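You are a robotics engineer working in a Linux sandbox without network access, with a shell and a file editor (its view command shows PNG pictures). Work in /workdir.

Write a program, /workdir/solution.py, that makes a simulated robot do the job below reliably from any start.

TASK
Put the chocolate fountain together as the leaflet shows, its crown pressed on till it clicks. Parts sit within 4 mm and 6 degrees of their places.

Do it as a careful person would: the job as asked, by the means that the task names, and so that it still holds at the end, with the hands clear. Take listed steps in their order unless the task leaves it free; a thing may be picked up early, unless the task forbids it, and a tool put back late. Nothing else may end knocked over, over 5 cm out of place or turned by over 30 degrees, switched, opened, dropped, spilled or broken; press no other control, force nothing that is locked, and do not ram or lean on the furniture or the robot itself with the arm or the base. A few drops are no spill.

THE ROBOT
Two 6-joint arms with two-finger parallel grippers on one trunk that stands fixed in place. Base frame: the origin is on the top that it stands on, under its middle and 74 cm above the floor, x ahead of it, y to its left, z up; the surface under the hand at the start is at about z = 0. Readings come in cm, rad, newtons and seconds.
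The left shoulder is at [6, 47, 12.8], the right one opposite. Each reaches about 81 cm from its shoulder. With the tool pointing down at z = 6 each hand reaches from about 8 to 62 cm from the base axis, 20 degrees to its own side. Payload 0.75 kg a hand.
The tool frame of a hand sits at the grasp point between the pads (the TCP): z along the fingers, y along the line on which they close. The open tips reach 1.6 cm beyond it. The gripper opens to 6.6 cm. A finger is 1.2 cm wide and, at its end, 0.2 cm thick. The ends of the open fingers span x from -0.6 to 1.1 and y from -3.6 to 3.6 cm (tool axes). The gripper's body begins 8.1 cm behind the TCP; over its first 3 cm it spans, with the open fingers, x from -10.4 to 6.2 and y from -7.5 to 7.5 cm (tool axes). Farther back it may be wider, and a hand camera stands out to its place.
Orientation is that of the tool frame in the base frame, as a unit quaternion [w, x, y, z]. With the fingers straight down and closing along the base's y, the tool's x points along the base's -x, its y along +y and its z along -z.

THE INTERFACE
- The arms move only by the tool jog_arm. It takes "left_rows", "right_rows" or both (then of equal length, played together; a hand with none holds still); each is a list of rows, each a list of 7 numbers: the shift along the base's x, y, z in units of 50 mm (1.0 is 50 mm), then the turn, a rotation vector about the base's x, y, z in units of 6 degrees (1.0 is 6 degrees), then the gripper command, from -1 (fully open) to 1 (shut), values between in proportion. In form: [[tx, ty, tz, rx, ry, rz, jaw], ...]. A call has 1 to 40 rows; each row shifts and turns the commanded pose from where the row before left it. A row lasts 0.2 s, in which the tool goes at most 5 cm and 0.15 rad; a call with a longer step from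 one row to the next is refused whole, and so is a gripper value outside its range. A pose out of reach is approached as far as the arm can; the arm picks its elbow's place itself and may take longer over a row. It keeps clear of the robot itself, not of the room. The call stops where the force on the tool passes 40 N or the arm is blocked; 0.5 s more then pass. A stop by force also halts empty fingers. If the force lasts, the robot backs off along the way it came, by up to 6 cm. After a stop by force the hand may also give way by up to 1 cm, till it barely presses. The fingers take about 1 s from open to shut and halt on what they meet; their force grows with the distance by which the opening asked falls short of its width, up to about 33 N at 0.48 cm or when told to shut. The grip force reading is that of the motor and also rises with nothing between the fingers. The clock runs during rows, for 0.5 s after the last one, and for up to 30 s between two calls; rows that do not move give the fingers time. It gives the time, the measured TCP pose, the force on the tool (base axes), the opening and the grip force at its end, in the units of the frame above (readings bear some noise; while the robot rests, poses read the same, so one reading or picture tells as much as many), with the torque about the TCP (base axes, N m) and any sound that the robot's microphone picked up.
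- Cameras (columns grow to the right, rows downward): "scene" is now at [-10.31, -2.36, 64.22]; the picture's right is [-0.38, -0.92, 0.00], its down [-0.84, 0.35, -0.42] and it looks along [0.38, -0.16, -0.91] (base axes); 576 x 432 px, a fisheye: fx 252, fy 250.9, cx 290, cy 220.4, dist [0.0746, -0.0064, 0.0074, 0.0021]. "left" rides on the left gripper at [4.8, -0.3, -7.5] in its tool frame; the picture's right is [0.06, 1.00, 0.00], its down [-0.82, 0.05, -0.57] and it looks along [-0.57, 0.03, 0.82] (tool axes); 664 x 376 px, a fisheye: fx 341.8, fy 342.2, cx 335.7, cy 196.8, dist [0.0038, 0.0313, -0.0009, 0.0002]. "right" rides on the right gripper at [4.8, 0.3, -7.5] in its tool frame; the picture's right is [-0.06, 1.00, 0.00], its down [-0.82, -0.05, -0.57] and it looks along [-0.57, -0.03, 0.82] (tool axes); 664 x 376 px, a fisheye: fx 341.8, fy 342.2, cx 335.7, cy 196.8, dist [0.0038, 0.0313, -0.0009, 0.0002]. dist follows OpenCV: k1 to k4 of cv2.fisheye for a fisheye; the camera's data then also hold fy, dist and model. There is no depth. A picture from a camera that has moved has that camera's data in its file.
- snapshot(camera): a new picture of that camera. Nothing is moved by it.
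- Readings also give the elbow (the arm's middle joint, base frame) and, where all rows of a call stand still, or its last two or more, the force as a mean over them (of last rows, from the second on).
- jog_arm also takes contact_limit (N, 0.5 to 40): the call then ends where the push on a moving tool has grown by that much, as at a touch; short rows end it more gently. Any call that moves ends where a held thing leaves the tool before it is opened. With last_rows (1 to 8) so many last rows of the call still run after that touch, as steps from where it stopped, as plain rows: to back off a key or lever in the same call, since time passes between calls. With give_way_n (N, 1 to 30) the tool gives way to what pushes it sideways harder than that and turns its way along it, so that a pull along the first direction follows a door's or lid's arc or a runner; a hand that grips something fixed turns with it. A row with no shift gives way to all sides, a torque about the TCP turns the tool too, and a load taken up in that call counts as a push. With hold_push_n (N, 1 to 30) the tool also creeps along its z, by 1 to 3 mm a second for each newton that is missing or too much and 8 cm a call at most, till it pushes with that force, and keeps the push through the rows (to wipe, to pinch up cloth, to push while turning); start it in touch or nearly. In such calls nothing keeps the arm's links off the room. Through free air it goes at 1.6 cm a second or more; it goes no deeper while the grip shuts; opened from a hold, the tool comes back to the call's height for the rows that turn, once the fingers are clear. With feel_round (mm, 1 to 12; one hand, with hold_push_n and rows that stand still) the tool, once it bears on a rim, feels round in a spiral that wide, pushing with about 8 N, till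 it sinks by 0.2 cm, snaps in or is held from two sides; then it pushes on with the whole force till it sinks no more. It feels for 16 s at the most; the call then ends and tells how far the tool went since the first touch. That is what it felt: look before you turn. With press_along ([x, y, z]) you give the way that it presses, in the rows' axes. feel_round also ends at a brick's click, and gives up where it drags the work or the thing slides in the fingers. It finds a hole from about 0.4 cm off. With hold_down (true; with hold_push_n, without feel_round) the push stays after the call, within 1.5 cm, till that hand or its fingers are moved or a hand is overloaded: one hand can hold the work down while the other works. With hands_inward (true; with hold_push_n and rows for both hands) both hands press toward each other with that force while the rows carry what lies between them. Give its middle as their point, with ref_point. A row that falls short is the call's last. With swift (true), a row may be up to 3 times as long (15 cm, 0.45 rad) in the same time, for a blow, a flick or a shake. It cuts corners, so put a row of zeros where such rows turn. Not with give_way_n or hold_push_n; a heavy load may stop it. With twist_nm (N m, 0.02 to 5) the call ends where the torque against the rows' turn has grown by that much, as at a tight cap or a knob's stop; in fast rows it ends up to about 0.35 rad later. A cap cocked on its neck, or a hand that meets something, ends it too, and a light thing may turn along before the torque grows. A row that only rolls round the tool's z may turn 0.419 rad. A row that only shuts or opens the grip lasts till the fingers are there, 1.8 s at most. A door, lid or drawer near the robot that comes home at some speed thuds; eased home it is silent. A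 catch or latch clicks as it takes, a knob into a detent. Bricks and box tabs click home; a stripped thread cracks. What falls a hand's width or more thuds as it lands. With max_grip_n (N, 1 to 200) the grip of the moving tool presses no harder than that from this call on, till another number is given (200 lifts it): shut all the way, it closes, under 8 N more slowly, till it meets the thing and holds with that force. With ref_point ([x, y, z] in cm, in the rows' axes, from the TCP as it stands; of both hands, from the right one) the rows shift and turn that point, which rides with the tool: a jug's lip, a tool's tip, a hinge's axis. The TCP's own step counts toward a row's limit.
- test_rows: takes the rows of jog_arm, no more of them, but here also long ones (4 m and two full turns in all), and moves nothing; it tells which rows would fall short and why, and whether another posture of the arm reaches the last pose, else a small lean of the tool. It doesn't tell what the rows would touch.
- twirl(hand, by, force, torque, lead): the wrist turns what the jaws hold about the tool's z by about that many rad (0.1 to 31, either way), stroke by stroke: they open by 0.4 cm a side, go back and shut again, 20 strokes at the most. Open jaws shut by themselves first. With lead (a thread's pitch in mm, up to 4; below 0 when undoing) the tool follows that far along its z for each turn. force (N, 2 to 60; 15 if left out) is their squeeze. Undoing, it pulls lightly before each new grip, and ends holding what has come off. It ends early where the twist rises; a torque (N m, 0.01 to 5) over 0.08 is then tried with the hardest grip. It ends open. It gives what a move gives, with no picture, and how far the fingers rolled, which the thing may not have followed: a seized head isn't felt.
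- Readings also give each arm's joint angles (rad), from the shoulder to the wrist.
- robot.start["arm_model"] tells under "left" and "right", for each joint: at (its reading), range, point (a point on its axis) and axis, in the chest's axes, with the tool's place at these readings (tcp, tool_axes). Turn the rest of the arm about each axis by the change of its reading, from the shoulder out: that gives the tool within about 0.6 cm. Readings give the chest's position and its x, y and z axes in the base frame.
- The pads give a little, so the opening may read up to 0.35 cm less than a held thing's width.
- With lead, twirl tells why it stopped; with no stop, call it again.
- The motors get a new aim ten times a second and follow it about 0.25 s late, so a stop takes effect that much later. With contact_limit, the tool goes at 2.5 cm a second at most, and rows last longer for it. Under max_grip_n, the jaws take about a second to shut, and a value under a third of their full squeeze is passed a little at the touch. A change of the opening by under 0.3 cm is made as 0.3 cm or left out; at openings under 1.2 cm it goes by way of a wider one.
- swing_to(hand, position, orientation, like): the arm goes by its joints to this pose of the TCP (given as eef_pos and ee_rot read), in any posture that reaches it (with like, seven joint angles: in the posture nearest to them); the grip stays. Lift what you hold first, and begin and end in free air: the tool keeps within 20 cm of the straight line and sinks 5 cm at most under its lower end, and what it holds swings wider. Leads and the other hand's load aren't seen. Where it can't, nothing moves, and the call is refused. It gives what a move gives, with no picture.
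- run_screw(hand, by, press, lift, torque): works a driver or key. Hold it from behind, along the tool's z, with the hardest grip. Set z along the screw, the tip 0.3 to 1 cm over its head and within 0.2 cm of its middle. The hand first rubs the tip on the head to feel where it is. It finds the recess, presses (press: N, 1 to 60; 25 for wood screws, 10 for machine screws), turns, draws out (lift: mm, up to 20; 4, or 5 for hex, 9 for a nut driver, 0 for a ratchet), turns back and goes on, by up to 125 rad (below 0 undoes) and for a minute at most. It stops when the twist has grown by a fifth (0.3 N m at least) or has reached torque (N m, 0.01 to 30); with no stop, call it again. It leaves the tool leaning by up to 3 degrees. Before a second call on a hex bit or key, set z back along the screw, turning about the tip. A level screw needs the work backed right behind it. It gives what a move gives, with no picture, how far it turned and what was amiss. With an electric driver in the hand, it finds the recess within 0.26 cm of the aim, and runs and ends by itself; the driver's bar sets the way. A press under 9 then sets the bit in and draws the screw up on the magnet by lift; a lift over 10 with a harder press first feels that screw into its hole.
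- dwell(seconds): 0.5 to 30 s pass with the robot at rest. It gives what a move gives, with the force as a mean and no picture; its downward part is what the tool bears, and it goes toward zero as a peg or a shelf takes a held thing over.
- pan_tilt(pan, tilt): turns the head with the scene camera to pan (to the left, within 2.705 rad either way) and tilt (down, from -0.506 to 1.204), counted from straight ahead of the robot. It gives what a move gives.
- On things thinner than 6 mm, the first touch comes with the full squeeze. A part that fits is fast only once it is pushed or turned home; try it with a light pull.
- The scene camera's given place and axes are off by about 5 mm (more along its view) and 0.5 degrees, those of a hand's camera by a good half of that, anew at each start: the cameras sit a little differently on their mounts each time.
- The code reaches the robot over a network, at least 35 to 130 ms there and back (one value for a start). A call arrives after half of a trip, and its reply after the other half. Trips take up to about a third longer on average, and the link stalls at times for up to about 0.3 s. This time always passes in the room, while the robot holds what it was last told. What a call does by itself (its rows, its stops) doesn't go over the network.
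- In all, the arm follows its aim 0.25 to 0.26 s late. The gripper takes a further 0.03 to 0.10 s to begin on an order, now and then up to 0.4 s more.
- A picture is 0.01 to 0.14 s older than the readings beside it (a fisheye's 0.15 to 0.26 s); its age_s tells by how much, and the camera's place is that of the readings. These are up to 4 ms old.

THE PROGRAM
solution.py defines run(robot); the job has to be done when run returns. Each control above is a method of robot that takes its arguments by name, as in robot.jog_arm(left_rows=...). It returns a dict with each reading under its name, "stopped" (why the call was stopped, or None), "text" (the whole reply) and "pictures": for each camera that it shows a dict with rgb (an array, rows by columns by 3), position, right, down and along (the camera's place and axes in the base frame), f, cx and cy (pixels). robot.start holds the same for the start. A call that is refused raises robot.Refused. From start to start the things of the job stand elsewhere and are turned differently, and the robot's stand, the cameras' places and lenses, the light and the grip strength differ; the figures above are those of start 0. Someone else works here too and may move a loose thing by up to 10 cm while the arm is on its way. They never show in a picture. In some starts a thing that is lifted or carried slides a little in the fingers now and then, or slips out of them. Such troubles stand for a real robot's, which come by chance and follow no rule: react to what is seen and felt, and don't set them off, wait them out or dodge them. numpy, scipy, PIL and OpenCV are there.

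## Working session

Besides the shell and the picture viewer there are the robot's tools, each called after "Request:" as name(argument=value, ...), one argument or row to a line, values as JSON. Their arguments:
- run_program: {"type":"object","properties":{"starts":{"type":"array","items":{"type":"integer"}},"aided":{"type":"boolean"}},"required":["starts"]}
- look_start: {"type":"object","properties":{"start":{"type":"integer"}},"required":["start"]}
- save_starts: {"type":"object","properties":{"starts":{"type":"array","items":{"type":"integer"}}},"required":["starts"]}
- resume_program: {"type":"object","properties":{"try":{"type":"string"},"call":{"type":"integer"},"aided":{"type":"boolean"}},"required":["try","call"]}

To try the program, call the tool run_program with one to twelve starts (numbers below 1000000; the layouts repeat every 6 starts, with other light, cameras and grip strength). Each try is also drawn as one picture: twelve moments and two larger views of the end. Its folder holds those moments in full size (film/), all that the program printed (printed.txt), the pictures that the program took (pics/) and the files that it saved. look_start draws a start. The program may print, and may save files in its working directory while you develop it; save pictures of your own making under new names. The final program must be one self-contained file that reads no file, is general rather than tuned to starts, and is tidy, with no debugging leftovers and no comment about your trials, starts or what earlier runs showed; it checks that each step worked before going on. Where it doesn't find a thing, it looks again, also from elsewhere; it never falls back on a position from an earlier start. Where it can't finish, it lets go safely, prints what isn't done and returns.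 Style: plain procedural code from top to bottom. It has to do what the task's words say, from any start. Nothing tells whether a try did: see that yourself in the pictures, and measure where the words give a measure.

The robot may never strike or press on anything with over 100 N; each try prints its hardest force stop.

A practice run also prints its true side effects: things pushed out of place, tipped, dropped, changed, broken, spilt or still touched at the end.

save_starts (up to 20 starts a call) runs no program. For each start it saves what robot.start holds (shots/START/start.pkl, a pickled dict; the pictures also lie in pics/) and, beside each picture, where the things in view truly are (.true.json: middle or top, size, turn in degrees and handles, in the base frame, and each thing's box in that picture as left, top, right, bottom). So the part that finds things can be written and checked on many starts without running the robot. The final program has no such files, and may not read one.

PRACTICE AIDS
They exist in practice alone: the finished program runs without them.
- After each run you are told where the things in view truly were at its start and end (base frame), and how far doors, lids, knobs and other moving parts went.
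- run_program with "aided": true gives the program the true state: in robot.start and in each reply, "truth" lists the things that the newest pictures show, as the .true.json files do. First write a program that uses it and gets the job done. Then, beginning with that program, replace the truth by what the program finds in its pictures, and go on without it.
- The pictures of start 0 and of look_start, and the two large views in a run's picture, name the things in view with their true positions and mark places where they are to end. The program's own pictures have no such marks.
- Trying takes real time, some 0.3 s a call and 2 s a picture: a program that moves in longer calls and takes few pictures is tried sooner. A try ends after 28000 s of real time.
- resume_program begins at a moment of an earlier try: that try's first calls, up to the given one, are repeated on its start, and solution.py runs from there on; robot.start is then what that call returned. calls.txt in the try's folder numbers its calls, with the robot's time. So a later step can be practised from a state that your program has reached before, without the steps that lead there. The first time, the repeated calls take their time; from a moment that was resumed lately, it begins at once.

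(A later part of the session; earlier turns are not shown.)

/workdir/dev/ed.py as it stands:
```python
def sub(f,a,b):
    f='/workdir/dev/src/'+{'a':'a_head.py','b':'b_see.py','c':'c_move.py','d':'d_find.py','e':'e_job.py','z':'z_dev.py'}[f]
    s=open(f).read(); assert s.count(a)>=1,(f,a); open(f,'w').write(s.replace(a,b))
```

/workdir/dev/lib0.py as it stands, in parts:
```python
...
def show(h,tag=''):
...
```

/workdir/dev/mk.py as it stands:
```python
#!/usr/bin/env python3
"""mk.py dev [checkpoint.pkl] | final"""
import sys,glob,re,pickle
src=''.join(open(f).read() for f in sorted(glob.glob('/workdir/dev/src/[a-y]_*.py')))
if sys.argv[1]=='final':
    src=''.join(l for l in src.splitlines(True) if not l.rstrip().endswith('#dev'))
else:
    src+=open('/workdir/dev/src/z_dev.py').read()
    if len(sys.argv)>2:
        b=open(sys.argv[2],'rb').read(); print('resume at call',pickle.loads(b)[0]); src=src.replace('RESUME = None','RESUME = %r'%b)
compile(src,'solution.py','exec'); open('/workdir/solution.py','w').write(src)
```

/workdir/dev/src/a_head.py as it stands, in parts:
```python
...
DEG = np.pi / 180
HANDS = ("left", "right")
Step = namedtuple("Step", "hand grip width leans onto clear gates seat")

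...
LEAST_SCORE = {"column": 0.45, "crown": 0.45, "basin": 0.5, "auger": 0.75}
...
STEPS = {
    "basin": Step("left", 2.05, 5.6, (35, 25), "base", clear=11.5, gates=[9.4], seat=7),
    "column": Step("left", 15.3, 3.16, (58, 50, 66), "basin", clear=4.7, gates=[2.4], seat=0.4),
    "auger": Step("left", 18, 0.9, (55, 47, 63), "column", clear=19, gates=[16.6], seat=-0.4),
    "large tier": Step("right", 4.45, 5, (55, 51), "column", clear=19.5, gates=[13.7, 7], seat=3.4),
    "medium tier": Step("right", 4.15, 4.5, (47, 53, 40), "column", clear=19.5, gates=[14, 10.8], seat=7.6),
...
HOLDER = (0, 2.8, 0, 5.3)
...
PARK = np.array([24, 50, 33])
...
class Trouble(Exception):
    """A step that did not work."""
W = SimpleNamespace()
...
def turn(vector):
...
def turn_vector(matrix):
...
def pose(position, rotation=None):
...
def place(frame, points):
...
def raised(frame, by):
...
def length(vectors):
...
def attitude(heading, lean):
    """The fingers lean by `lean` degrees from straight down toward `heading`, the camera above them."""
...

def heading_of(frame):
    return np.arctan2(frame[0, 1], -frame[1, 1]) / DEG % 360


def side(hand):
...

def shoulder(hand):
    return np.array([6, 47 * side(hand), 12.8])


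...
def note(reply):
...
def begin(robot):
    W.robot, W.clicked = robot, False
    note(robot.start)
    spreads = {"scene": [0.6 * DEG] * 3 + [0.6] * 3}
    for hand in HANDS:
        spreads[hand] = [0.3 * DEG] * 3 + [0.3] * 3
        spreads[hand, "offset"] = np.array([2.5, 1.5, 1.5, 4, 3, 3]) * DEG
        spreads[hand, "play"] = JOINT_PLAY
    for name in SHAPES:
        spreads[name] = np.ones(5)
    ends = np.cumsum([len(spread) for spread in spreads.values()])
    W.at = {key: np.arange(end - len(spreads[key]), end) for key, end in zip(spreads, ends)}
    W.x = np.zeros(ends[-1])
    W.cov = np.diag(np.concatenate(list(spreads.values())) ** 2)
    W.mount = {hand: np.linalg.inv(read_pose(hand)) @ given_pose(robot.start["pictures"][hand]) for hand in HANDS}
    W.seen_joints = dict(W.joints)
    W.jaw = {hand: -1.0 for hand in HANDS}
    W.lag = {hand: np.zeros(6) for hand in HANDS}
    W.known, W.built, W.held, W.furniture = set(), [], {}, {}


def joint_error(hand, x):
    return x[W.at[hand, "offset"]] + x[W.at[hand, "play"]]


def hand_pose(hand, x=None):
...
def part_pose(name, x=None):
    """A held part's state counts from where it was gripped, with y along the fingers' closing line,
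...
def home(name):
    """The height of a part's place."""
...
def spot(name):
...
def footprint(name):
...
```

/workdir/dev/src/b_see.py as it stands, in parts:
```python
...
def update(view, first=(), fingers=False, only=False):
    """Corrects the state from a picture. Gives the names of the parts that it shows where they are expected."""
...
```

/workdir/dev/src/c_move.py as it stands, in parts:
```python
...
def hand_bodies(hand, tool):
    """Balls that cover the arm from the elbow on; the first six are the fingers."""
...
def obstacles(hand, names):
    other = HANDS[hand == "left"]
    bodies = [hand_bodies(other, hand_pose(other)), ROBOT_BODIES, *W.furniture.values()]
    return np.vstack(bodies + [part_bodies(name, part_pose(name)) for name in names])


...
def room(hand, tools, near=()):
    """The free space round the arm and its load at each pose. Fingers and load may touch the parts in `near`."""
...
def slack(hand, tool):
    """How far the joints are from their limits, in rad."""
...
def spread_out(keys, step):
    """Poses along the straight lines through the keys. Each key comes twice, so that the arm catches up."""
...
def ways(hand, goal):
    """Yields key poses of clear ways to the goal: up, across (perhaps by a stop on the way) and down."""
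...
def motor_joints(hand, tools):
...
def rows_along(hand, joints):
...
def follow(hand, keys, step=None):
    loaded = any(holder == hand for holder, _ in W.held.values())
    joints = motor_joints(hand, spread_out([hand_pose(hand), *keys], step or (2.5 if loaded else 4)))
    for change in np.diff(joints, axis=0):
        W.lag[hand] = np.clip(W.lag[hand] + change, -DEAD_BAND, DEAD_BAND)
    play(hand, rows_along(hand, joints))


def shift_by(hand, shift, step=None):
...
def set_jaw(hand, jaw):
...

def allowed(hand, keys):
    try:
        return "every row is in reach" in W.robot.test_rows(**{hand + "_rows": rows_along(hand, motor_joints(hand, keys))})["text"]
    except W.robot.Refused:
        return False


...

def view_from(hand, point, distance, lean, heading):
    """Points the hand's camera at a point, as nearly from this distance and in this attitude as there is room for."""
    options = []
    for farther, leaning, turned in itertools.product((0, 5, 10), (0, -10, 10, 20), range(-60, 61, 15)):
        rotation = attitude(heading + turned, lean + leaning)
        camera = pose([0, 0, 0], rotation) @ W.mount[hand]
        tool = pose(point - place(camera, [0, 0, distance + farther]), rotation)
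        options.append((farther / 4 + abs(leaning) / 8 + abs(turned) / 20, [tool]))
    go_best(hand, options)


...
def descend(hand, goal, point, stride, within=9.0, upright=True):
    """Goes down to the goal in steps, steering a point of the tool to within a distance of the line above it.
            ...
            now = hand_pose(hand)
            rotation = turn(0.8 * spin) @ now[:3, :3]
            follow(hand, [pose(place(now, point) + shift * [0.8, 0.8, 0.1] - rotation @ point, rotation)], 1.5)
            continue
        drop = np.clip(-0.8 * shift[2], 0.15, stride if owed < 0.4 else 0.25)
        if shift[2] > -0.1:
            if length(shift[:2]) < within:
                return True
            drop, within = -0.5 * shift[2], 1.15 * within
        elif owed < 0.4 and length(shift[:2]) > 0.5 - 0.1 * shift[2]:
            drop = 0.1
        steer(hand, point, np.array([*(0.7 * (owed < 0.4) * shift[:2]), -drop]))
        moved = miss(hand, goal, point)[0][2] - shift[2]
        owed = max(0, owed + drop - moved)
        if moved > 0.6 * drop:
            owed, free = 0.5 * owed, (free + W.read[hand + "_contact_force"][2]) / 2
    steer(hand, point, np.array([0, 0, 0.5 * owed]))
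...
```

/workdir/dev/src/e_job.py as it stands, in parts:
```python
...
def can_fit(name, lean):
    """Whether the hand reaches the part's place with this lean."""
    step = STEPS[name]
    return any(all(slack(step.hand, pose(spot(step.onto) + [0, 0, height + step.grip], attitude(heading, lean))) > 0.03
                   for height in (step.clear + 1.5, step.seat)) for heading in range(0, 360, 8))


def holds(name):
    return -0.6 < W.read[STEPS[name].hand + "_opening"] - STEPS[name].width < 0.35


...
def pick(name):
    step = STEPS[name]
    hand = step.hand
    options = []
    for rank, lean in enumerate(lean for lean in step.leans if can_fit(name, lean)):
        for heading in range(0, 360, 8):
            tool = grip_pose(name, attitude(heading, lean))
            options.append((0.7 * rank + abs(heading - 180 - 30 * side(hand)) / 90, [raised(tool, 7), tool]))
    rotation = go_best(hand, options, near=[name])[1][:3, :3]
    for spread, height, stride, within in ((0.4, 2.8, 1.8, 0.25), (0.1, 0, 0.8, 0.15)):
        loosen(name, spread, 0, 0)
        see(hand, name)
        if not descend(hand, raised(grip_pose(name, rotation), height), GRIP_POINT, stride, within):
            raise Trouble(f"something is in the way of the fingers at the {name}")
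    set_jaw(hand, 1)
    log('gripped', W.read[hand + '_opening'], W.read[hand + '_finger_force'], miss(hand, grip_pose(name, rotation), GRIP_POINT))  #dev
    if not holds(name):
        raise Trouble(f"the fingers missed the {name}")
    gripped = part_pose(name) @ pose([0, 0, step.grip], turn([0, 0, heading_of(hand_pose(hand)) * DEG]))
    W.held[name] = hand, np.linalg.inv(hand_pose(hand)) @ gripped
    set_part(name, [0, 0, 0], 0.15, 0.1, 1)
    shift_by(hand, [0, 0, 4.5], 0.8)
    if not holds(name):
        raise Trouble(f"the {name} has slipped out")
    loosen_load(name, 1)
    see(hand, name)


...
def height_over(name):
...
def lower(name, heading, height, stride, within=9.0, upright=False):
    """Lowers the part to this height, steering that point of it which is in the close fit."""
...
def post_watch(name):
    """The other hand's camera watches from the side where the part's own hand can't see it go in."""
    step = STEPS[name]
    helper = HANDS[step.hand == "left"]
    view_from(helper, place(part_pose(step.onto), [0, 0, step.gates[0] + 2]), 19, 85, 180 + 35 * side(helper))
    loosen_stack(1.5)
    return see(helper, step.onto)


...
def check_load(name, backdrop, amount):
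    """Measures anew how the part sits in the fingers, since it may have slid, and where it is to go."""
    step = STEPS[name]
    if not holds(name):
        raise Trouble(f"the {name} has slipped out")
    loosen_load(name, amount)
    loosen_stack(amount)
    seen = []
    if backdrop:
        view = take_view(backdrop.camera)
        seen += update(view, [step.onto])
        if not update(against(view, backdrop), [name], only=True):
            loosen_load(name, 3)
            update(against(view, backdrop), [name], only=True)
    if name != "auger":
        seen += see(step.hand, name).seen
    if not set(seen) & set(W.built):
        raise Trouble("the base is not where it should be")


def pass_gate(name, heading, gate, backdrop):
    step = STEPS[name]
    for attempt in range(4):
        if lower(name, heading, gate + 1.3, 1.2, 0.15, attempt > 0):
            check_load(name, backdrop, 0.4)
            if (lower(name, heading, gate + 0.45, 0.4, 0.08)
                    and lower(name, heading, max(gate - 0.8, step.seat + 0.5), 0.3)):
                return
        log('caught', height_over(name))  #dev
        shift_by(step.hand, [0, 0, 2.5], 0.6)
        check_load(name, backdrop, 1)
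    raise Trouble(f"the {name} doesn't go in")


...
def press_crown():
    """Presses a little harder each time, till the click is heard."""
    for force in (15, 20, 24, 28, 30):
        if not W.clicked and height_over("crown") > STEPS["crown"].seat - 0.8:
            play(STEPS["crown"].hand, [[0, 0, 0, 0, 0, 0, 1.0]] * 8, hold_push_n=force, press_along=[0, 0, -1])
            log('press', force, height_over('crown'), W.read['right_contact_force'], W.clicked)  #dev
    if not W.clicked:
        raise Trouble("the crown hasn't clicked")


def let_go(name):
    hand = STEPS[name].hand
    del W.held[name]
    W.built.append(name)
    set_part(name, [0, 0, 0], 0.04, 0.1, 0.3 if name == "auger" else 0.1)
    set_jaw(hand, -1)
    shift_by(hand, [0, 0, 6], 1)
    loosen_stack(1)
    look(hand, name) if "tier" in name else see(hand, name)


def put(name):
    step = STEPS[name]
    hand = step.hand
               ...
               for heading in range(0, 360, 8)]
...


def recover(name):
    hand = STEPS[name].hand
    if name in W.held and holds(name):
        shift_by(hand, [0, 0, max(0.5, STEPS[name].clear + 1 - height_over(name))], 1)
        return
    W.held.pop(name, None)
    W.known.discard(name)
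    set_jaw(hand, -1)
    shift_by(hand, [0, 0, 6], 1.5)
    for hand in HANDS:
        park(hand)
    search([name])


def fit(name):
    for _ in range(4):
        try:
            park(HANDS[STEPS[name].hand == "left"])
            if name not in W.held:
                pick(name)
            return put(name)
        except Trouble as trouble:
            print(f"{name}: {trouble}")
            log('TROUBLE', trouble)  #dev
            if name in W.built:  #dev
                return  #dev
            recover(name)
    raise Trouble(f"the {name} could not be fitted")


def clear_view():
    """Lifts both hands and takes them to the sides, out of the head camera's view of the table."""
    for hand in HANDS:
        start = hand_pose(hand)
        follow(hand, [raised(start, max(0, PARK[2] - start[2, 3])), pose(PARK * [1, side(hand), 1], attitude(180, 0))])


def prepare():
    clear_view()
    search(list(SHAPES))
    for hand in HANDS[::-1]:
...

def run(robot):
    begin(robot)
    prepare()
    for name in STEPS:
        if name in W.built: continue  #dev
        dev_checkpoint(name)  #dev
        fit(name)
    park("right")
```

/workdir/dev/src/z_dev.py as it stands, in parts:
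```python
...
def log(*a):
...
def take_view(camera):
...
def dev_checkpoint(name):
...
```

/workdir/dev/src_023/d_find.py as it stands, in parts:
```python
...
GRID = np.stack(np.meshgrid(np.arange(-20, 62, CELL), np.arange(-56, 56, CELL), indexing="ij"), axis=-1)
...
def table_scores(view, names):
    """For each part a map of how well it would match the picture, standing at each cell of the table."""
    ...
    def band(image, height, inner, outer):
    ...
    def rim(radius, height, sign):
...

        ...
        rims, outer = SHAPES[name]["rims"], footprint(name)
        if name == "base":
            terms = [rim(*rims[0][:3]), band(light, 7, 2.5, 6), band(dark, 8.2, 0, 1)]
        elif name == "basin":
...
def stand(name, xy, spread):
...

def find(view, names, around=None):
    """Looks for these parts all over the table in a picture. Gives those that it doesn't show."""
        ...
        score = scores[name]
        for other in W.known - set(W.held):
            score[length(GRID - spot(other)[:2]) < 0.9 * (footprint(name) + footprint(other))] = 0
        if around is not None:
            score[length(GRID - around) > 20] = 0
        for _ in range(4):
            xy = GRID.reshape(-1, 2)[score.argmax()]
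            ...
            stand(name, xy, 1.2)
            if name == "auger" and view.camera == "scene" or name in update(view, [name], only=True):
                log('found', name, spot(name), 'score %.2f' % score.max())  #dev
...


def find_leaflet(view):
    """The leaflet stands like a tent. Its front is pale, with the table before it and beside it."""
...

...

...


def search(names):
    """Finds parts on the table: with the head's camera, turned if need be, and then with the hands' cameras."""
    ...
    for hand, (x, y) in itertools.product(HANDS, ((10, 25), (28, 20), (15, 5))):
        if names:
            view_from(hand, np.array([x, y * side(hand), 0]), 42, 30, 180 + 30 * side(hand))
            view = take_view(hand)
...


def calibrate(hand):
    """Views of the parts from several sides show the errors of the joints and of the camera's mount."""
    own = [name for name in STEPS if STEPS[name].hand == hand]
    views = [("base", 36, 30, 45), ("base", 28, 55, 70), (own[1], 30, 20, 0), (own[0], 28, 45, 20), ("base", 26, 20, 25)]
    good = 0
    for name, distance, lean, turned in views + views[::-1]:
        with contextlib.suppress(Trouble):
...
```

```bash
cd /workdir/dev && python3 - <<'E'
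from ed import sub
sub('a','"hand grip width','"grip width')
s=open('src/a_head.py').read().replace('Step("left", ','Step(').replace('Step("right", ','Step('); open('src/a_head.py','w').write(s)
sub('a','''def shoulder(''','''def other(hand):
    return HANDS[hand == "left"]


def shoulder(''')
sub('a','''W.known, W.built, W.held, W.furniture = set(), [], {}, {}''','''W.known, W.built, W.held, W.furniture, W.tried = set(), [], {}, {}, []''')
sub('a','''def joint_error(''','''def loaded(hand):
    return any(holder == hand for holder, _ in W.held.values())


def joint_error(''')
sub('a','''def heading_of(''','''def angle_between(one, another):
    return length(turn_vector(one[:3, :3] @ another[:3, :3].T)) / DEG


def heading_of(''')
sub('c','''    other = HANDS[hand == "left"]
    bodies = [hand_bodies(other, hand_pose(other)), ROBOT''','''    bodies = [hand_bodies(other(hand), hand_pose(other(hand))), ROBOT''')
sub('c','''    loaded = any(holder == hand for holder, _ in W.held.values())
''','')
sub('c','2.5 if loaded else 4','2.5 if loaded(hand) else 4')
s=open('src/c_move.py').read()
a,b=s.index('def allowed'),s.index('def view_from')
s=s[:a]+'''def verdict(hand, keys):
    try:
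        return W.robot.test_rows(**{hand + "_rows": rows_along(hand, motor_joints(hand, keys))})["text"]
    except W.robot.Refused:
        return ""


def clear_way(hand, poses, near, margin):
    """A way to the first pose, if the arm can go on through the others and keeps a margin from the robot's body."""
    for keys in itertools.islice(ways(hand, poses[0]), 2):
        text = verdict(hand, keys + poses[1:])
        if "every row is in reach" in text:
            around = [pose(margin * np.array(shift)) @ tool for tool in poses for shift in ([1, 0, -1], [0, 1, -1], [-1, 0, -1], [0, -1, -1])]
            return None if near and margin and "body" in verdict(hand, keys + around) else keys
        if "no clear posture" in text:
            break
    return None


def go_best(hand, options, near=()):
    """Of the options (cost, poses), goes to the first pose of the best one whose poses are all clear and in reach."""
    rated = []
    for cost, poses in options:
        spare = min(slack(hand, tool) for tool in poses)
        space = room(hand, spread_out(poses, 3), near).min() if spare > 0 else 0
        if space > 0.2:
            rated.append((cost - min(space, 3) - 5 * min(spare, 0.3), len(rated), poses))
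    for margin in (1.2, 0):
        failed = []
        for *_, poses in sorted(rated):
            if len(failed) < 20 and all(angle_between(poses[0], tool) > 10 * margin for tool in failed):
                keys = clear_way(hand, poses, near, margin)
                if keys:
                    log('go', hand, poses[0][:3, 3], 'heading %.0f lean %.0f' % (heading_of(poses[0]), np.degrees(np.arccos(-poses[0][2, 2]))), 'room %.1f slack %.2f' % (room(hand, poses, near).min(), min(slack(hand, p) for p in poses)), 'keys', len(keys), 'top %.0f' % max(k[2, 3] for k in keys), 'way room %.1f' % room(hand, spread_out(keys, 2)).min(), 'margin', margin, 'failed', len(failed))  #dev
                    follow(hand, keys[1:])
                    return poses
                failed.append(poses[0])
    raise Trouble(f"the {hand} hand finds no clear way")


def park(hand):
    """Takes the hand to its side of the table. A load stays upright."""
    now, aside = hand_pose(hand), PARK * [1, side(hand), 1]
    if length(now[:2, 3] - aside[:2]) > 5:
        if loaded(hand):
            rotations = [turn([0, 0, (180 + turned - heading_of(now)) * DEG]) @ now[:3, :3] for turned in (0, -30, 30)]
        else:
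            rotations = [attitude(180, lean) for lean in (0, 20)]
        go_best(hand, [(rank, [pose(aside, rotation)]) for rank, rotation in enumerate(rotations)])


'''+s[b:]
open('src/c_move.py','w').write(s)
sub('c','drop, within = -0.5 * shift[2], 1.15 * within','drop, within = -0.5 * shift[2] * (abs(shift[2] - 0.12) > 0.12), 1.15 * within')

# finding
sub('d','''        if name == "base":
            terms''','''        if name == "base" and "basin" in W.built:
            terms = [rim(9.62, home("basin") + 3.4, 1) * 1.5, band(light, home("basin") + 2.5, 7.5, 9)]
        elif name == "base":
            terms''')
sub('d','''def find(view, names, around=None):''','''def find(view, names):''')
sub('d','''        for other in W.known - set(W.held):
            score[length(GRID - spot(other)[:2]) < 0.9 * (footprint(name) + footprint(other))] = 0
        if around is not None:
            score[length(GRID - around) > 20] = 0
''','''        shown = "basin" if name == "base" and "basin" in W.built else name
        for found in W.known - set(W.held) - set(W.built[1:]):
            score[length(GRID - spot(found)[:2]) < 0.9 * (footprint(name) + footprint(found))] = 0
''')
sub('d','or name in update(view, [name], only=True):','or update(view, [shown], only=True):')
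sub('d','''        if names:
            view_from''','''        if names and not loaded(hand):
            view_from''')
sub('d','''    own = [name for name in STEPS if STEPS[name].hand == hand]
    views = [("base", 36, 30, 45), ("base", 28, 55, 70), (own[1], 30, 20, 0), (own[0], 28, 45, 20), ("base", 26, 20, 25)]
''','''    own = sorted(set(STEPS) - {"auger"}, key=lambda name: -side(hand) * spot(name)[1])
    views = [("base", 36, 30, 45), ("base", 28, 55, 70), (own[1], 30, 20, 0), (own[0], 28, 45, 20), ("base", 26, 20, 25)]
''')
sub('d','''    for name, distance, lean, turned in views + views[::-1]:''','''    for name, distance, lean, turned in views + views[::-1]:''')

s=open('src/e_job.py').read()
s=s.replace('''    step = STEPS[name]
    hand = step.hand
''','''    step, hand = STEPS[name], W.hand
''').replace('''    hand = STEPS[name].hand
''','''    hand = W.hand
''').replace('STEPS[name].hand','W.hand').replace('STEPS["crown"].hand','W.hand').replace('HANDS[step.hand == "left"]','other(W.hand)').replace('step.hand','W.hand').replace('HANDS[hand == "left"]','other(hand)').replace('HANDS[W.hand == "left"]','other(W.hand)')
open('src/e_job.py','w').write(s)
sub('e','''            options.append((0.7 * rank + abs(heading - 180 - 30 * side(hand)) / 90, [raised(tool, 7), tool]))
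    rotation = go_best(hand, options, near=[name])[1][:3, :3]
''','''            again = sum(angle_between(tool, before) < 12 for before in W.tried)
            options.append((0.7 * rank + again + abs(heading - 180 - 30 * side(hand)) / 90, [raised(tool, 7), tool]))
    rotation = go_best(hand, options, near=[name])[1][:3, :3]
    W.tried.append(rotation)
''')
sub('e','''    set_jaw(hand, 1)
''','''    W.source = part_pose(name)
    set_jaw(hand, 1)
''')
sub('e','''    if not set(seen) & set(W.built):
        raise Trouble("the base is not where it should be")
''','''    return bool(set(seen) & set(W.built))
''')
sub('e','''and where it is to go."""
    step = STEPS[name]
''','''and where it is to go.

    Tells whether the base or a part on it showed."""
    step = STEPS[name]
''')
sub('e','gate + 0.45, 0.4, 0.08','gate + 0.35, 0.4, 0.08')
sub('e','def put(name):','def put(name, base_checked):')
sub('e','''    check_load(name, backdrop, 1)
    lower(name, heading, step.clear - 0.5''','''    if not check_load(name, backdrop, 1) and not base_checked:
        raise Trouble("the base is not where it should be")
    lower(name, heading, step.clear - 0.5''')
s=open('src/e_job.py').read()
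a,b=s.index('def recover'),s.index('def clear_view')
s=s[:a]+'''def recover(name):
    """Takes the hands out of the way and looks for the base and for the parts that aren't on it yet."""
    if name in W.held and not holds(name):
        del W.held[name]
        W.known.remove(name)
    if name in W.built:
        W.built.remove(name)
        W.known.remove(name)
    if name not in W.held:
        set_jaw(W.hand, -1)
        shift_by(W.hand, [0, 0, 6], 1.5)
    elif length(spot(name)[:2] - spot("base")[:2]) < 3:
        shift_by(W.hand, [0, 0, max(0.5, STEPS[name].clear + 1.5 - height_over(name))], 1)
    for hand in (W.hand, other(W.hand)):
        park(hand)
    search(["base"] + [loose for loose in STEPS if loose not in W.built and loose not in W.held])


def fit(name):
    W.tried = []
    for attempt in range(5):
        try:
            if name not in W.held:
                W.hand = HANDS[int(spot(name)[1] < 0)]
                park(other(W.hand))
                pick(name)
            put(name, attempt > 0)
            return
        except Trouble as trouble:
            print(f"{name}: {trouble}")
            log('TROUBLE', trouble)  #dev
            recover(name)
    raise Trouble(f"the {name} could not be fitted")


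def put_back(name):
    """Stands a held part where it came from."""
    tool = np.linalg.inv(part_pose(name)) @ hand_pose(W.hand)
    goals = [W.source @ pose([0, 0, 0], turn([0, 0, turned * DEG])) @ tool for turned in range(0, 360, 10)]
    goal = go_best(W.hand, [(0, [raised(goal, 5), raised(goal, 3)]) for goal in goals])[0]
    descend(W.hand, raised(goal, -5), place(np.linalg.inv(tool), [0, 0, 0]), 0.6)
    del W.held[name]
    stand(name, W.source[:2, 3], 1)
    set_jaw(W.hand, -1)
    shift_by(W.hand, [0, 0, 6], 1)


'''+s[b:]
a=s.index('def run(robot)')
s=s[:a]+'''def run(robot):
    begin(robot)
    try:
        prepare()
        for name in STEPS:
            if name in W.built: continue  #dev
            dev_checkpoint(name)  #dev
            fit(name)
        print("The fountain is put together, and its crown has clicked.")
    except (Trouble, robot.Refused) as trouble:
        print(f"Stopped: {trouble}. Not fitted: {', '.join(name for name in STEPS if name not in W.built)}.")
        for name in list(W.held):
            with contextlib.suppress(Trouble, robot.Refused):
                put_back(name)
    for hand in HANDS:
        with contextlib.suppress(Trouble, robot.Refused):
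            park(hand)
'''
open('src/e_job.py','w').write(s)
E
grep -n 'step = STEPS\|\.hand' src/e_job.py | head -60; sed -n '/^def search/,/^def calibrate/p' src/d_find.py
```

```text
9:    step = STEPS[name]
10:    return any(all(slack(W.hand, pose(spot(step.onto) + [0, 0, height + step.grip], attitude(heading, lean))) > 0.03
15:    return -0.6 < W.read[W.hand + "_opening"] - STEPS[name].width < 0.35
30:    step, hand = STEPS[name], W.hand
63:    step = STEPS[name]
64:    tool = np.linalg.inv(part_pose(name)) @ hand_pose(W.hand)
75:    step = STEPS[name]
77:    point = place(np.linalg.inv(hand_pose(W.hand)) @ part_pose(name), [0, 0, lead])
78:    return descend(W.hand, carrying(name, heading, height), point, stride, within, upright)
83:    step = STEPS[name]
84:    helper = other(W.hand)
100:    step = STEPS[name]
113:        seen += see(W.hand, name).seen
118:    step = STEPS[name]
126:        shift_by(W.hand, [0, 0, 2.5], 0.6)
133:    step = STEPS[name]
141:        shift_by(W.hand, [0, 0, 1.5], 0.6)
151:            play(W.hand, [[0, 0, 0, 0, 0, 0, 1.0]] * 8, hold_push_n=force, press_along=[0, 0, -1])
158:    hand = W.hand
169:    step, hand = STEPS[name], W.hand
196:        set_jaw(W.hand, -1)
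197:        shift_by(W.hand, [0, 0, 6], 1.5)
199:        shift_by(W.hand, [0, 0, max(0.5, STEPS[name].clear + 1.5 - height_over(name))], 1)
200:    for hand in (W.hand, other(W.hand)):
210:                W.hand = HANDS[int(spot(name)[1] < 0)]
211:                park(other(W.hand))
224:    tool = np.linalg.inv(part_pose(name)) @ hand_pose(W.hand)
226:    goal = go_best(W.hand, [(0, [raised(goal, 5), raised(goal, 3)]) for goal in goals])[0]
227:    descend(W.hand, raised(goal, -5), place(np.linalg.inv(tool), [0, 0, 0]), 0.6)
230:    set_jaw(W.hand, -1)
231:    shift_by(W.hand, [0, 0, 6], 1)
def search(names):
    """Finds parts on the table: with the head's camera, turned if need be, and then with the hands' cameras."""
    for pan in (0, 0.5, -0.5):
        note(W.robot.pan_tilt(pan=pan, tilt=1.2))
        view = take_view("scene")
        update(view)
        names = find(view, names)
        if "leaflet" not in W.furniture:
            find_leaflet(view)
        if not names and "leaflet" in W.furniture:
            return
    for hand, (x, y) in itertools.product(HANDS, ((10, 25), (28, 20), (15, 5))):
        if names and not loaded(hand):
            view_from(hand, np.array([x, y * side(hand), 0]), 42, 30, 180 + 30 * side(hand))
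            view = take_view(hand)
            update(view)
            names = find(view, names)
            park(hand)
    if names:
        raise Trouble("not found: " + ", ".join(names))


def calibrate(hand):
```

```bash
cd /workdir/dev && python3 - <<'E'
from ed import sub
s=open('src/d_find.py').read()
a,b=s.index('def find(view'),s.index('def find_leaflet')
s=s[:a]+'''def find(view, names, reach):
    """Looks for these parts on the table, within `reach` of where they last were. Gives those that don't show."""
    scores, missing, before = table_scores(view, names), [], set(W.known)
    W.known -= set(names)
    for name in (name for name in SEARCH_ORDER if name in names):
        score, x, cov = scores[name], W.x.copy(), W.cov.copy()
        shown = "basin" if name == "base" and "basin" in W.built else name
        score[length(GRID - spot(name)[:2]) > reach] = 0
        for found in W.known - set(W.held) - set(W.built[1:]):
            score[length(GRID - spot(found)[:2]) < 0.9 * (footprint(name) + footprint(found))] = 0
        for _ in range(4):
            xy = GRID.reshape(-1, 2)[score.argmax()]
            if score.max() < LEAST_SCORE.get(name, 0.6):
                break
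            stand(name, xy, 1.2)
            if name == "auger" and view.camera == "scene" or update(view, [shown], only=True):
                log('found', name, spot(name), 'score %.2f' % score.max())  #dev
                break
            W.known.remove(name)
            score[length(GRID - xy) < 2] = 0
        if name not in W.known:
            W.x, W.cov = x, cov
            missing.append(name)
        elif name == "auger":
            W.furniture["holder"] = np.array([[*spot(name)[:2], *HOLDER, 0]])
    W.known |= before
    return missing


'''+s[b:]
a,b=s.index('def search'),s.index('def calibrate')
s=s[:a]+'''def search(names):
    """Finds lost parts with the head's camera, turned if need be, and then with the hands' cameras.

    Other parts that don't show in their places are looked for near these."""
    for pan, reach in ((0, 16 if W.built else 99), (0.5, 99), (-0.5, 99)):
        note(W.robot.pan_tilt(pan=pan, tilt=1.2))
        view = take_view("scene")
        seen = set(update(view))
        seen |= {"auger", *W.held, *W.built[0 if seen & set(W.built) else 1:]}
        if pan == 0:
            find(view, W.known - seen, 13)
        names = find(view, names, reach)
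        if "leaflet" not in W.furniture:
            find_leaflet(view)
        if not names and "leaflet" in W.furniture:
            return
    for hand, (x, y) in itertools.product(HANDS, ((10, 25), (28, 20), (15, 5))):
        if names and not loaded(hand):
            with contextlib.suppress(Trouble):
                view_from(hand, np.array([x, y * side(hand), 0]), 42, 30, 180 + 30 * side(hand))
                view = take_view(hand)
                update(view)
                names = find(view, names, 99)
            park(hand)
    if names:
        raise Trouble("not found: " + ", ".join(names))


'''+s[b:]
open('src/d_find.py','w').write(s)
s=open('src/e_job.py').read()
a,b=s.index('def recover'),s.index('def fit(')
s=s[:a]+'''def recover(name):
    """Takes the hands out of the way and looks where the parts are now."""
    if not (name in W.held and holds(name)):
        last = spot(name)
        W.held.pop(name, None)
        W.built = [fitted for fitted in W.built if fitted != name]
        stand(name, last[:2], 2)
        W.known.remove(name)
        set_jaw(W.hand, -1)
        shift_by(W.hand, [0, 0, 6], 1.5)
    elif length(spot(name)[:2] - spot("base")[:2]) < 3:
        shift_by(W.hand, [0, 0, max(0.5, STEPS[name].clear + 1.5 - height_over(name))], 1)
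    for hand in (W.hand, other(W.hand)):
        park(hand)
    search({name} - W.known)


'''+s[b:]
open('src/e_job.py','w').write(s)
E
cat t1.py; ./mk.py dev
```

```text
exec(open('off.py').read())
def log(*a):
    if a[0].startswith('leaf'): print(*a,end=' ')
for st in range(20):
    begin(Fake(pickle.load(open(f'/workdir/shots/{st}/start.pkl','rb')))); t0=time.time()
    v=take_view('scene'); T=truth(st)
    m=find(v,list(SHAPES)); t1=time.time(); find_leaflet(v)
    print(T['leaflet'][:2],truth(st,'yaw')['leaflet']+90,st,m,' '.join('%s %.1f'%(n[:3],length((spot(n)-T[n])[:2])) for n in SHAPES if n in W.known),round(t1-t0,1),round(time.time()-t1,1))
```

```bash
cd /workdir/dev && sed -i 's/find(v,list(SHAPES))/find(v,list(SHAPES),99)/' t1.py && python3 t1.py | cut -c1-190
```

```text
leaflet 0.96 [ 46. -17.] -7.499999999999999 [ 45.3 -17.4] -6.0 0 [] bas 0.7 bas 0.5 col 0.5 aug 0.1 lar 1.1 med 0.9 sma 1.1 cro 0.9 1.7 0.6
leaflet 0.99 [ 49.  -18.5] -14.999999999999998 [ 50.5 -18.6] -15.0 1 [] bas 1.1 bas 1.1 col 1.4 aug 1.2 lar 1.1 med 0.9 sma 0.9 cro 1.1 1.6 0.5
leaflet 0.96 [ 44.  -18.5] -7.499999999999999 [ 44.  -19.6] -7.0 2 [] bas 0.4 bas 0.4 col 0.2 aug 29.9 lar 0.6 med 0.6 sma 0.6 cro 0.5 1.7 0.6
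leaflet 1.00 [ 48. -20.] -14.999999999999998 [ 47.6 -19.3] -15.0 3 [] bas 0.8 bas 1.0 col 1.0 aug 0.6 lar 0.7 med 0.8 sma 0.7 cro 0.8 1.6 0.6
leaflet 0.97 [ 46.  -27.5] 0.0 [ 46.2 -28.4] -1.0 4 [] bas 0.5 bas 0.2 col 0.5 aug 0.6 lar 0.8 med 0.6 sma 0.8 cro 0.7 1.7 0.6
leaflet 0.99 [ 50.  -21.5] -17.500000000000004 [ 49.5 -21.4] -17.0 5 [] bas 0.3 bas 0.4 col 0.3 aug 0.4 lar 0.4 med 0.4 sma 0.4 cro 0.3 1.8 0.6
leaflet 0.93 [ 46.  -18.5] -7.499999999999999 [ 45.3 -17.4] -6.0 6 ['column'] bas 1.0 bas 1.3 aug 52.4 lar 0.5 med 0.7 sma 0.6 cro 0.7 1.5 0.5
leaflet 0.99 [ 51.  -18.5] -14.999999999999998 [ 50.5 -18.6] -15.0 7 [] bas 0.1 bas 0.3 col 0.4 aug 0.5 lar 0.3 med 0.1 sma 0.2 cro 0.2 1.5 0.6
leaflet 0.94 [ 44.  -18.5] -4.999999999999999 [ 44.  -19.6] -7.0 8 [] bas 0.3 bas 0.2 col 0.0 aug 0.6 lar 0.6 med 0.5 sma 0.6 cro 0.4 1.6 0.6
leaflet 0.98 [ 48. -20.] -14.999999999999998 [ 47.6 -19.3] -15.0 9 [] bas 0.4 bas 0.4 col 0.3 aug 0.2 lar 0.3 med 0.4 sma 0.4 cro 0.4 1.6 0.6
leaflet 0.92 [ 46.  -27.5] -2.5 [ 46.2 -28.4] -1.0 10 [] bas 0.2 bas 0.1 col 0.3 aug 1.9 lar 0.2 med 0.2 sma 0.3 cro 0.3 1.6 0.6
leaflet 0.96 [ 50.  -21.5] -17.500000000000004 [ 49.5 -21.4] -17.0 11 [] bas 0.2 bas 0.5 col 0.3 aug 69.9 lar 0.3 med 0.3 sma 0.2 cro 0.3 1.7 0.6
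leaflet 0.96 [ 47. -17.] -7.499999999999999 [ 45.3 -17.4] -6.0 12 [] bas 1.2 bas 1.1 col 0.9 aug 0.9 lar 1.4 med 1.3 sma 1.4 cro 1.3 1.7 0.6
leaflet 0.97 [ 51.  -18.5] -17.500000000000004 [ 50.5 -18.6] -15.0 13 [] bas 0.8 bas 0.7 col 0.6 aug 1.3 lar 1.1 med 1.0 sma 1.1 cro 1.0 1.7 0.6
leaflet 0.98 [ 44. -20.] -7.499999999999999 [ 44.  -19.6] -7.0 14 [] bas 0.4 bas 0.5 col 0.4 aug 0.8 lar 0.3 med 0.1 sma 0.1 cro 0.2 1.6 0.6
leaflet 0.98 [ 48.  -18.5] -14.999999999999998 [ 47.6 -19.3] -15.0 15 [] bas 0.3 bas 0.3 col 0.2 aug 0.2 lar 0.5 med 0.5 sma 0.6 cro 0.5 1.6 0.6
leaflet 0.98 [ 46.  -27.5] 0.0 [ 46.2 -28.4] -1.0 16 [] bas 0.4 bas 0.2 col 0.4 aug 0.5 lar 0.5 med 0.5 sma 0.6 cro 0.5 1.7 0.6
leaflet 0.98 [ 50.  -21.5] -17.500000000000004 [ 49.5 -21.4] -17.0 17 [] bas 0.1 bas 0.2 col 0.2 aug 0.2 lar 0.2 med 0.2 sma 0.1 cro 0.0 1.6 0.6
leaflet 0.97 [ 46. -17.] -7.499999999999999 [ 45.3 -17.4] -6.0 18 [] bas 0.3 bas 0.1 col 0.3 aug 0.4 lar 0.6 med 0.4 sma 0.6 cro 0.4 1.5 0.6
leaflet 0.98 [ 52.  -18.5] -14.999999999999998 [ 50.5 -18.6] -15.0 19 [] bas 1.0 bas 1.1 col 0.8 aug 1.3 lar 0.7 med 0.9 sma 0.8 cro 0.9 1.7 0.6
```

Request:
run_program(
  starts=[2,0,3,5],
  aided=true,
)

```text
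start 2: the program ran to its end; ended at 433 s after 429 calls; force stops 0; side effects: none; picture: runs/025_start2/film.png
truly, at the start (base frame, cm): fountain base middle [14.9, 3.6, 4.7], turned -94.0 degrees; fountain basin middle [7.4, 26.1, 1.7], turned -74.0 degrees; fountain column middle [25.2, 20.0, 8.3], turned -78.0 degrees; auger middle [25.0, 29.9, 9.8], turned -94.0 degrees; large tier middle [19.0, -31.3, 2.3], turned -92.0 degrees; medium tier middle [-0.4, -15.1, 2.1], turned -84.0 degrees; small tier middle [1.3, -28.4, 1.9], turned -108.0 degrees; fountain crown middle [13.3, -14.9, 1.4], turned -110.0 degrees; leaflet middle [44.0, -19.6, 13.3], turned -97.0 degrees; auger holder middle [25.0, 29.9, 1.4], turned -94.0 degrees
truly, at the end (base frame, cm): fountain base middle [14.9, 3.6, 4.7], turned -94.0 degrees; fountain basin middle [14.9, 3.6, 8.7], turned -50.0 degrees; fountain column middle [14.9, 3.6, 15.7], turned -27.0 degrees; auger middle [14.9, 3.6, 16.2], turned -69.0 degrees; large tier middle [15.0, 3.6, 13.1], turned 166.0 degrees; medium tier middle [14.9, 3.6, 17.1], turned -105.0 degrees; small tier middle [15.0, 3.6, 20.7], turned -170.0 degrees; fountain crown middle [14.9, 3.6, 24.3], turned -140.0 degrees; auger holder middle [24.7, 29.9, 1.4], turned -94.0 degrees; leaflet middle [44.0, -19.6, 13.3], turned -97.0 degrees
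The fountain is put together, and its crown has clicked.

start 0: the program ran to its end; ended at 100 s after 79 calls; force stops 0; side effects: none; picture: runs/025_start0/film.png
truly, at the start (base frame, cm): fountain base middle [18.3, 1.1, 4.7], turned -94.0 degrees; fountain basin middle [4.6, 24.9, 1.7], turned -102.0 degrees; fountain column middle [35.3, 12.1, 8.3], turned -75.0 degrees; auger middle [32.6, 29.9, 9.8], turned -91.0 degrees; large tier middle [24.4, -31.0, 2.3], turned -91.0 degrees; medium tier middle [10.0, -16.1, 2.1], turned -85.0 degrees; small tier middle [7.8, -32.5, 1.9], turned -119.0 degrees; fountain crown middle [23.1, -18.0, 1.4], turned -88.0 degrees; leaflet middle [45.3, -17.4, 13.3], turned -96.0 degrees; auger holder middle [32.6, 29.9, 1.4], turned -92.0 degrees
truly, at the end (base frame, cm): fountain base middle [18.3, 1.1, 4.7], turned -94.0 degrees; fountain basin middle [4.3, 24.9, 1.7], turned -99.0 degrees; fountain column middle [35.3, 12.1, 8.3], turned -75.0 degrees; auger middle [32.6, 29.9, 9.8], turned -91.0 degrees; large tier middle [24.4, -31.0, 2.3], turned -91.0 degrees; medium tier middle [10.0, -16.1, 2.1], turned -85.0 degrees; small tier middle [7.8, -32.5, 1.9], turned -119.0 degrees; fountain crown middle [23.1, -18.0, 1.4], turned -88.0 degrees; auger holder middle [32.6, 29.9, 1.4], turned -92.0 degrees; taper candle middle [19.9, -84.0, 7.0], turned -90.0 degrees; taper candle middle [14.1, -84.0, 7.0], turned -90.0 degrees
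basin: the base is not where it should be
Stopped: the left hand finds no clear way. Not fitted: basin, column, auger, large tier, medium tier, small tier, crown.

start 3: the program ran to its end; ended at 268 s after 227 calls; force stops 0; side effects: none; picture: runs/025_start3/film.png
truly, at the start (base frame, cm): fountain base middle [16.2, 1.2, 4.7], turned -104.0 degrees; fountain basin middle [3.6, 23.4, 1.7], turned -95.0 degrees; fountain column middle [19.7, 20.5, 8.3], turned -56.0 degrees; auger middle [30.4, 17.7, 9.8], turned -80.0 degrees; large tier middle [18.8, -28.3, 2.3], turned -93.0 degrees; medium tier middle [1.7, -16.5, 2.1], turned -99.0 degrees; small tier middle [1.9, -30.2, 1.9], turned -82.0 degrees; fountain crown middle [12.4, -14.5, 1.4], turned -90.0 degrees; leaflet middle [47.6, -19.3, 13.3], turned -105.0 degrees; auger holder middle [30.4, 17.7, 1.4], turned -80.0 degrees
truly, at the end (base frame, cm): fountain base middle [16.2, 1.2, 4.7], turned -104.0 degrees; fountain basin middle [16.2, 1.2, 8.7], turned -64.0 degrees; fountain column middle [16.2, 1.2, 15.7], turned -90.0 degrees; auger middle [16.2, 1.2, 16.2], turned -44.0 degrees; large tier middle [18.8, -28.3, 2.3], turned -93.0 degrees; medium tier middle [1.7, -16.5, 2.1], turned -99.0 degrees; small tier middle [1.9, -30.2, 1.9], turned -82.0 degrees; fountain crown middle [12.4, -14.5, 1.4], turned -90.0 degrees; taper candle middle [19.9, -84.0, 7.0], turned -90.0 degrees; taper candle middle [14.1, -84.0, 7.0], turned -90.0 degrees
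auger: the auger is not where it should be
Stopped: not found: auger. Not fitted: auger, large tier, medium tier, small tier, crown.

start 5: the program ran to its end; ended at 407 s after 352 calls; force stops 0; side effects: none; picture: runs/025_start5/film.png
truly, at the start (base frame, cm): fountain base middle [19.9, 0.7, 4.7], turned -81.0 degrees; fountain basin middle [7.0, 22.5, 1.7], turned -84.0 degrees; fountain column middle [23.0, 14.2, 8.3], turned -85.0 degrees; auger middle [34.1, 25.4, 9.8], turned -81.0 degrees; large tier middle [23.3, -30.1, 2.3], turned -76.0 degrees; medium tier middle [-0.3, -12.5, 2.1], turned -81.0 degrees; small tier middle [2.7, -26.0, 1.9], turned -81.0 degrees; fountain crown middle [26.5, -14.9, 1.4], turned -91.0 degrees; leaflet middle [49.5, -21.4, 13.3], turned -107.0 degrees; auger holder middle [34.1, 25.4, 1.4], turned -81.0 degrees
truly, at the end (base frame, cm): fountain base middle [19.9, 0.7, 4.7], turned -81.0 degrees; fountain basin middle [19.8, 0.7, 8.7], turned -68.0 degrees; fountain column middle [19.8, 0.7, 15.7], turned -93.0 degrees; auger middle [19.9, 0.7, 16.2], turned -41.0 degrees; large tier middle [23.3, -30.1, 2.3], turned -76.0 degrees; medium tier middle [-0.3, -12.5, 2.1], turned -81.0 degrees; small tier middle [2.7, -26.0, 1.9], turned -81.0 degrees; fountain crown middle [26.5, -14.9, 1.4], turned -91.0 degrees; auger holder middle [33.7, 25.6, 1.4], turned -81.0 degrees; taper candle middle [19.9, -84.0, 7.0], turned -90.0 degrees; leaflet middle [49.5, -21.4, 13.3], turned -107.0 degrees
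auger: the auger is not where it should be
auger: the auger is not where it should be
auger: the auger is not where it should be
auger: the auger is not where it should be
auger: the auger is not where it should be
Stopped: the auger could not be fitted. Not fitted: auger, large tier, medium tier, small tier, crown.
```

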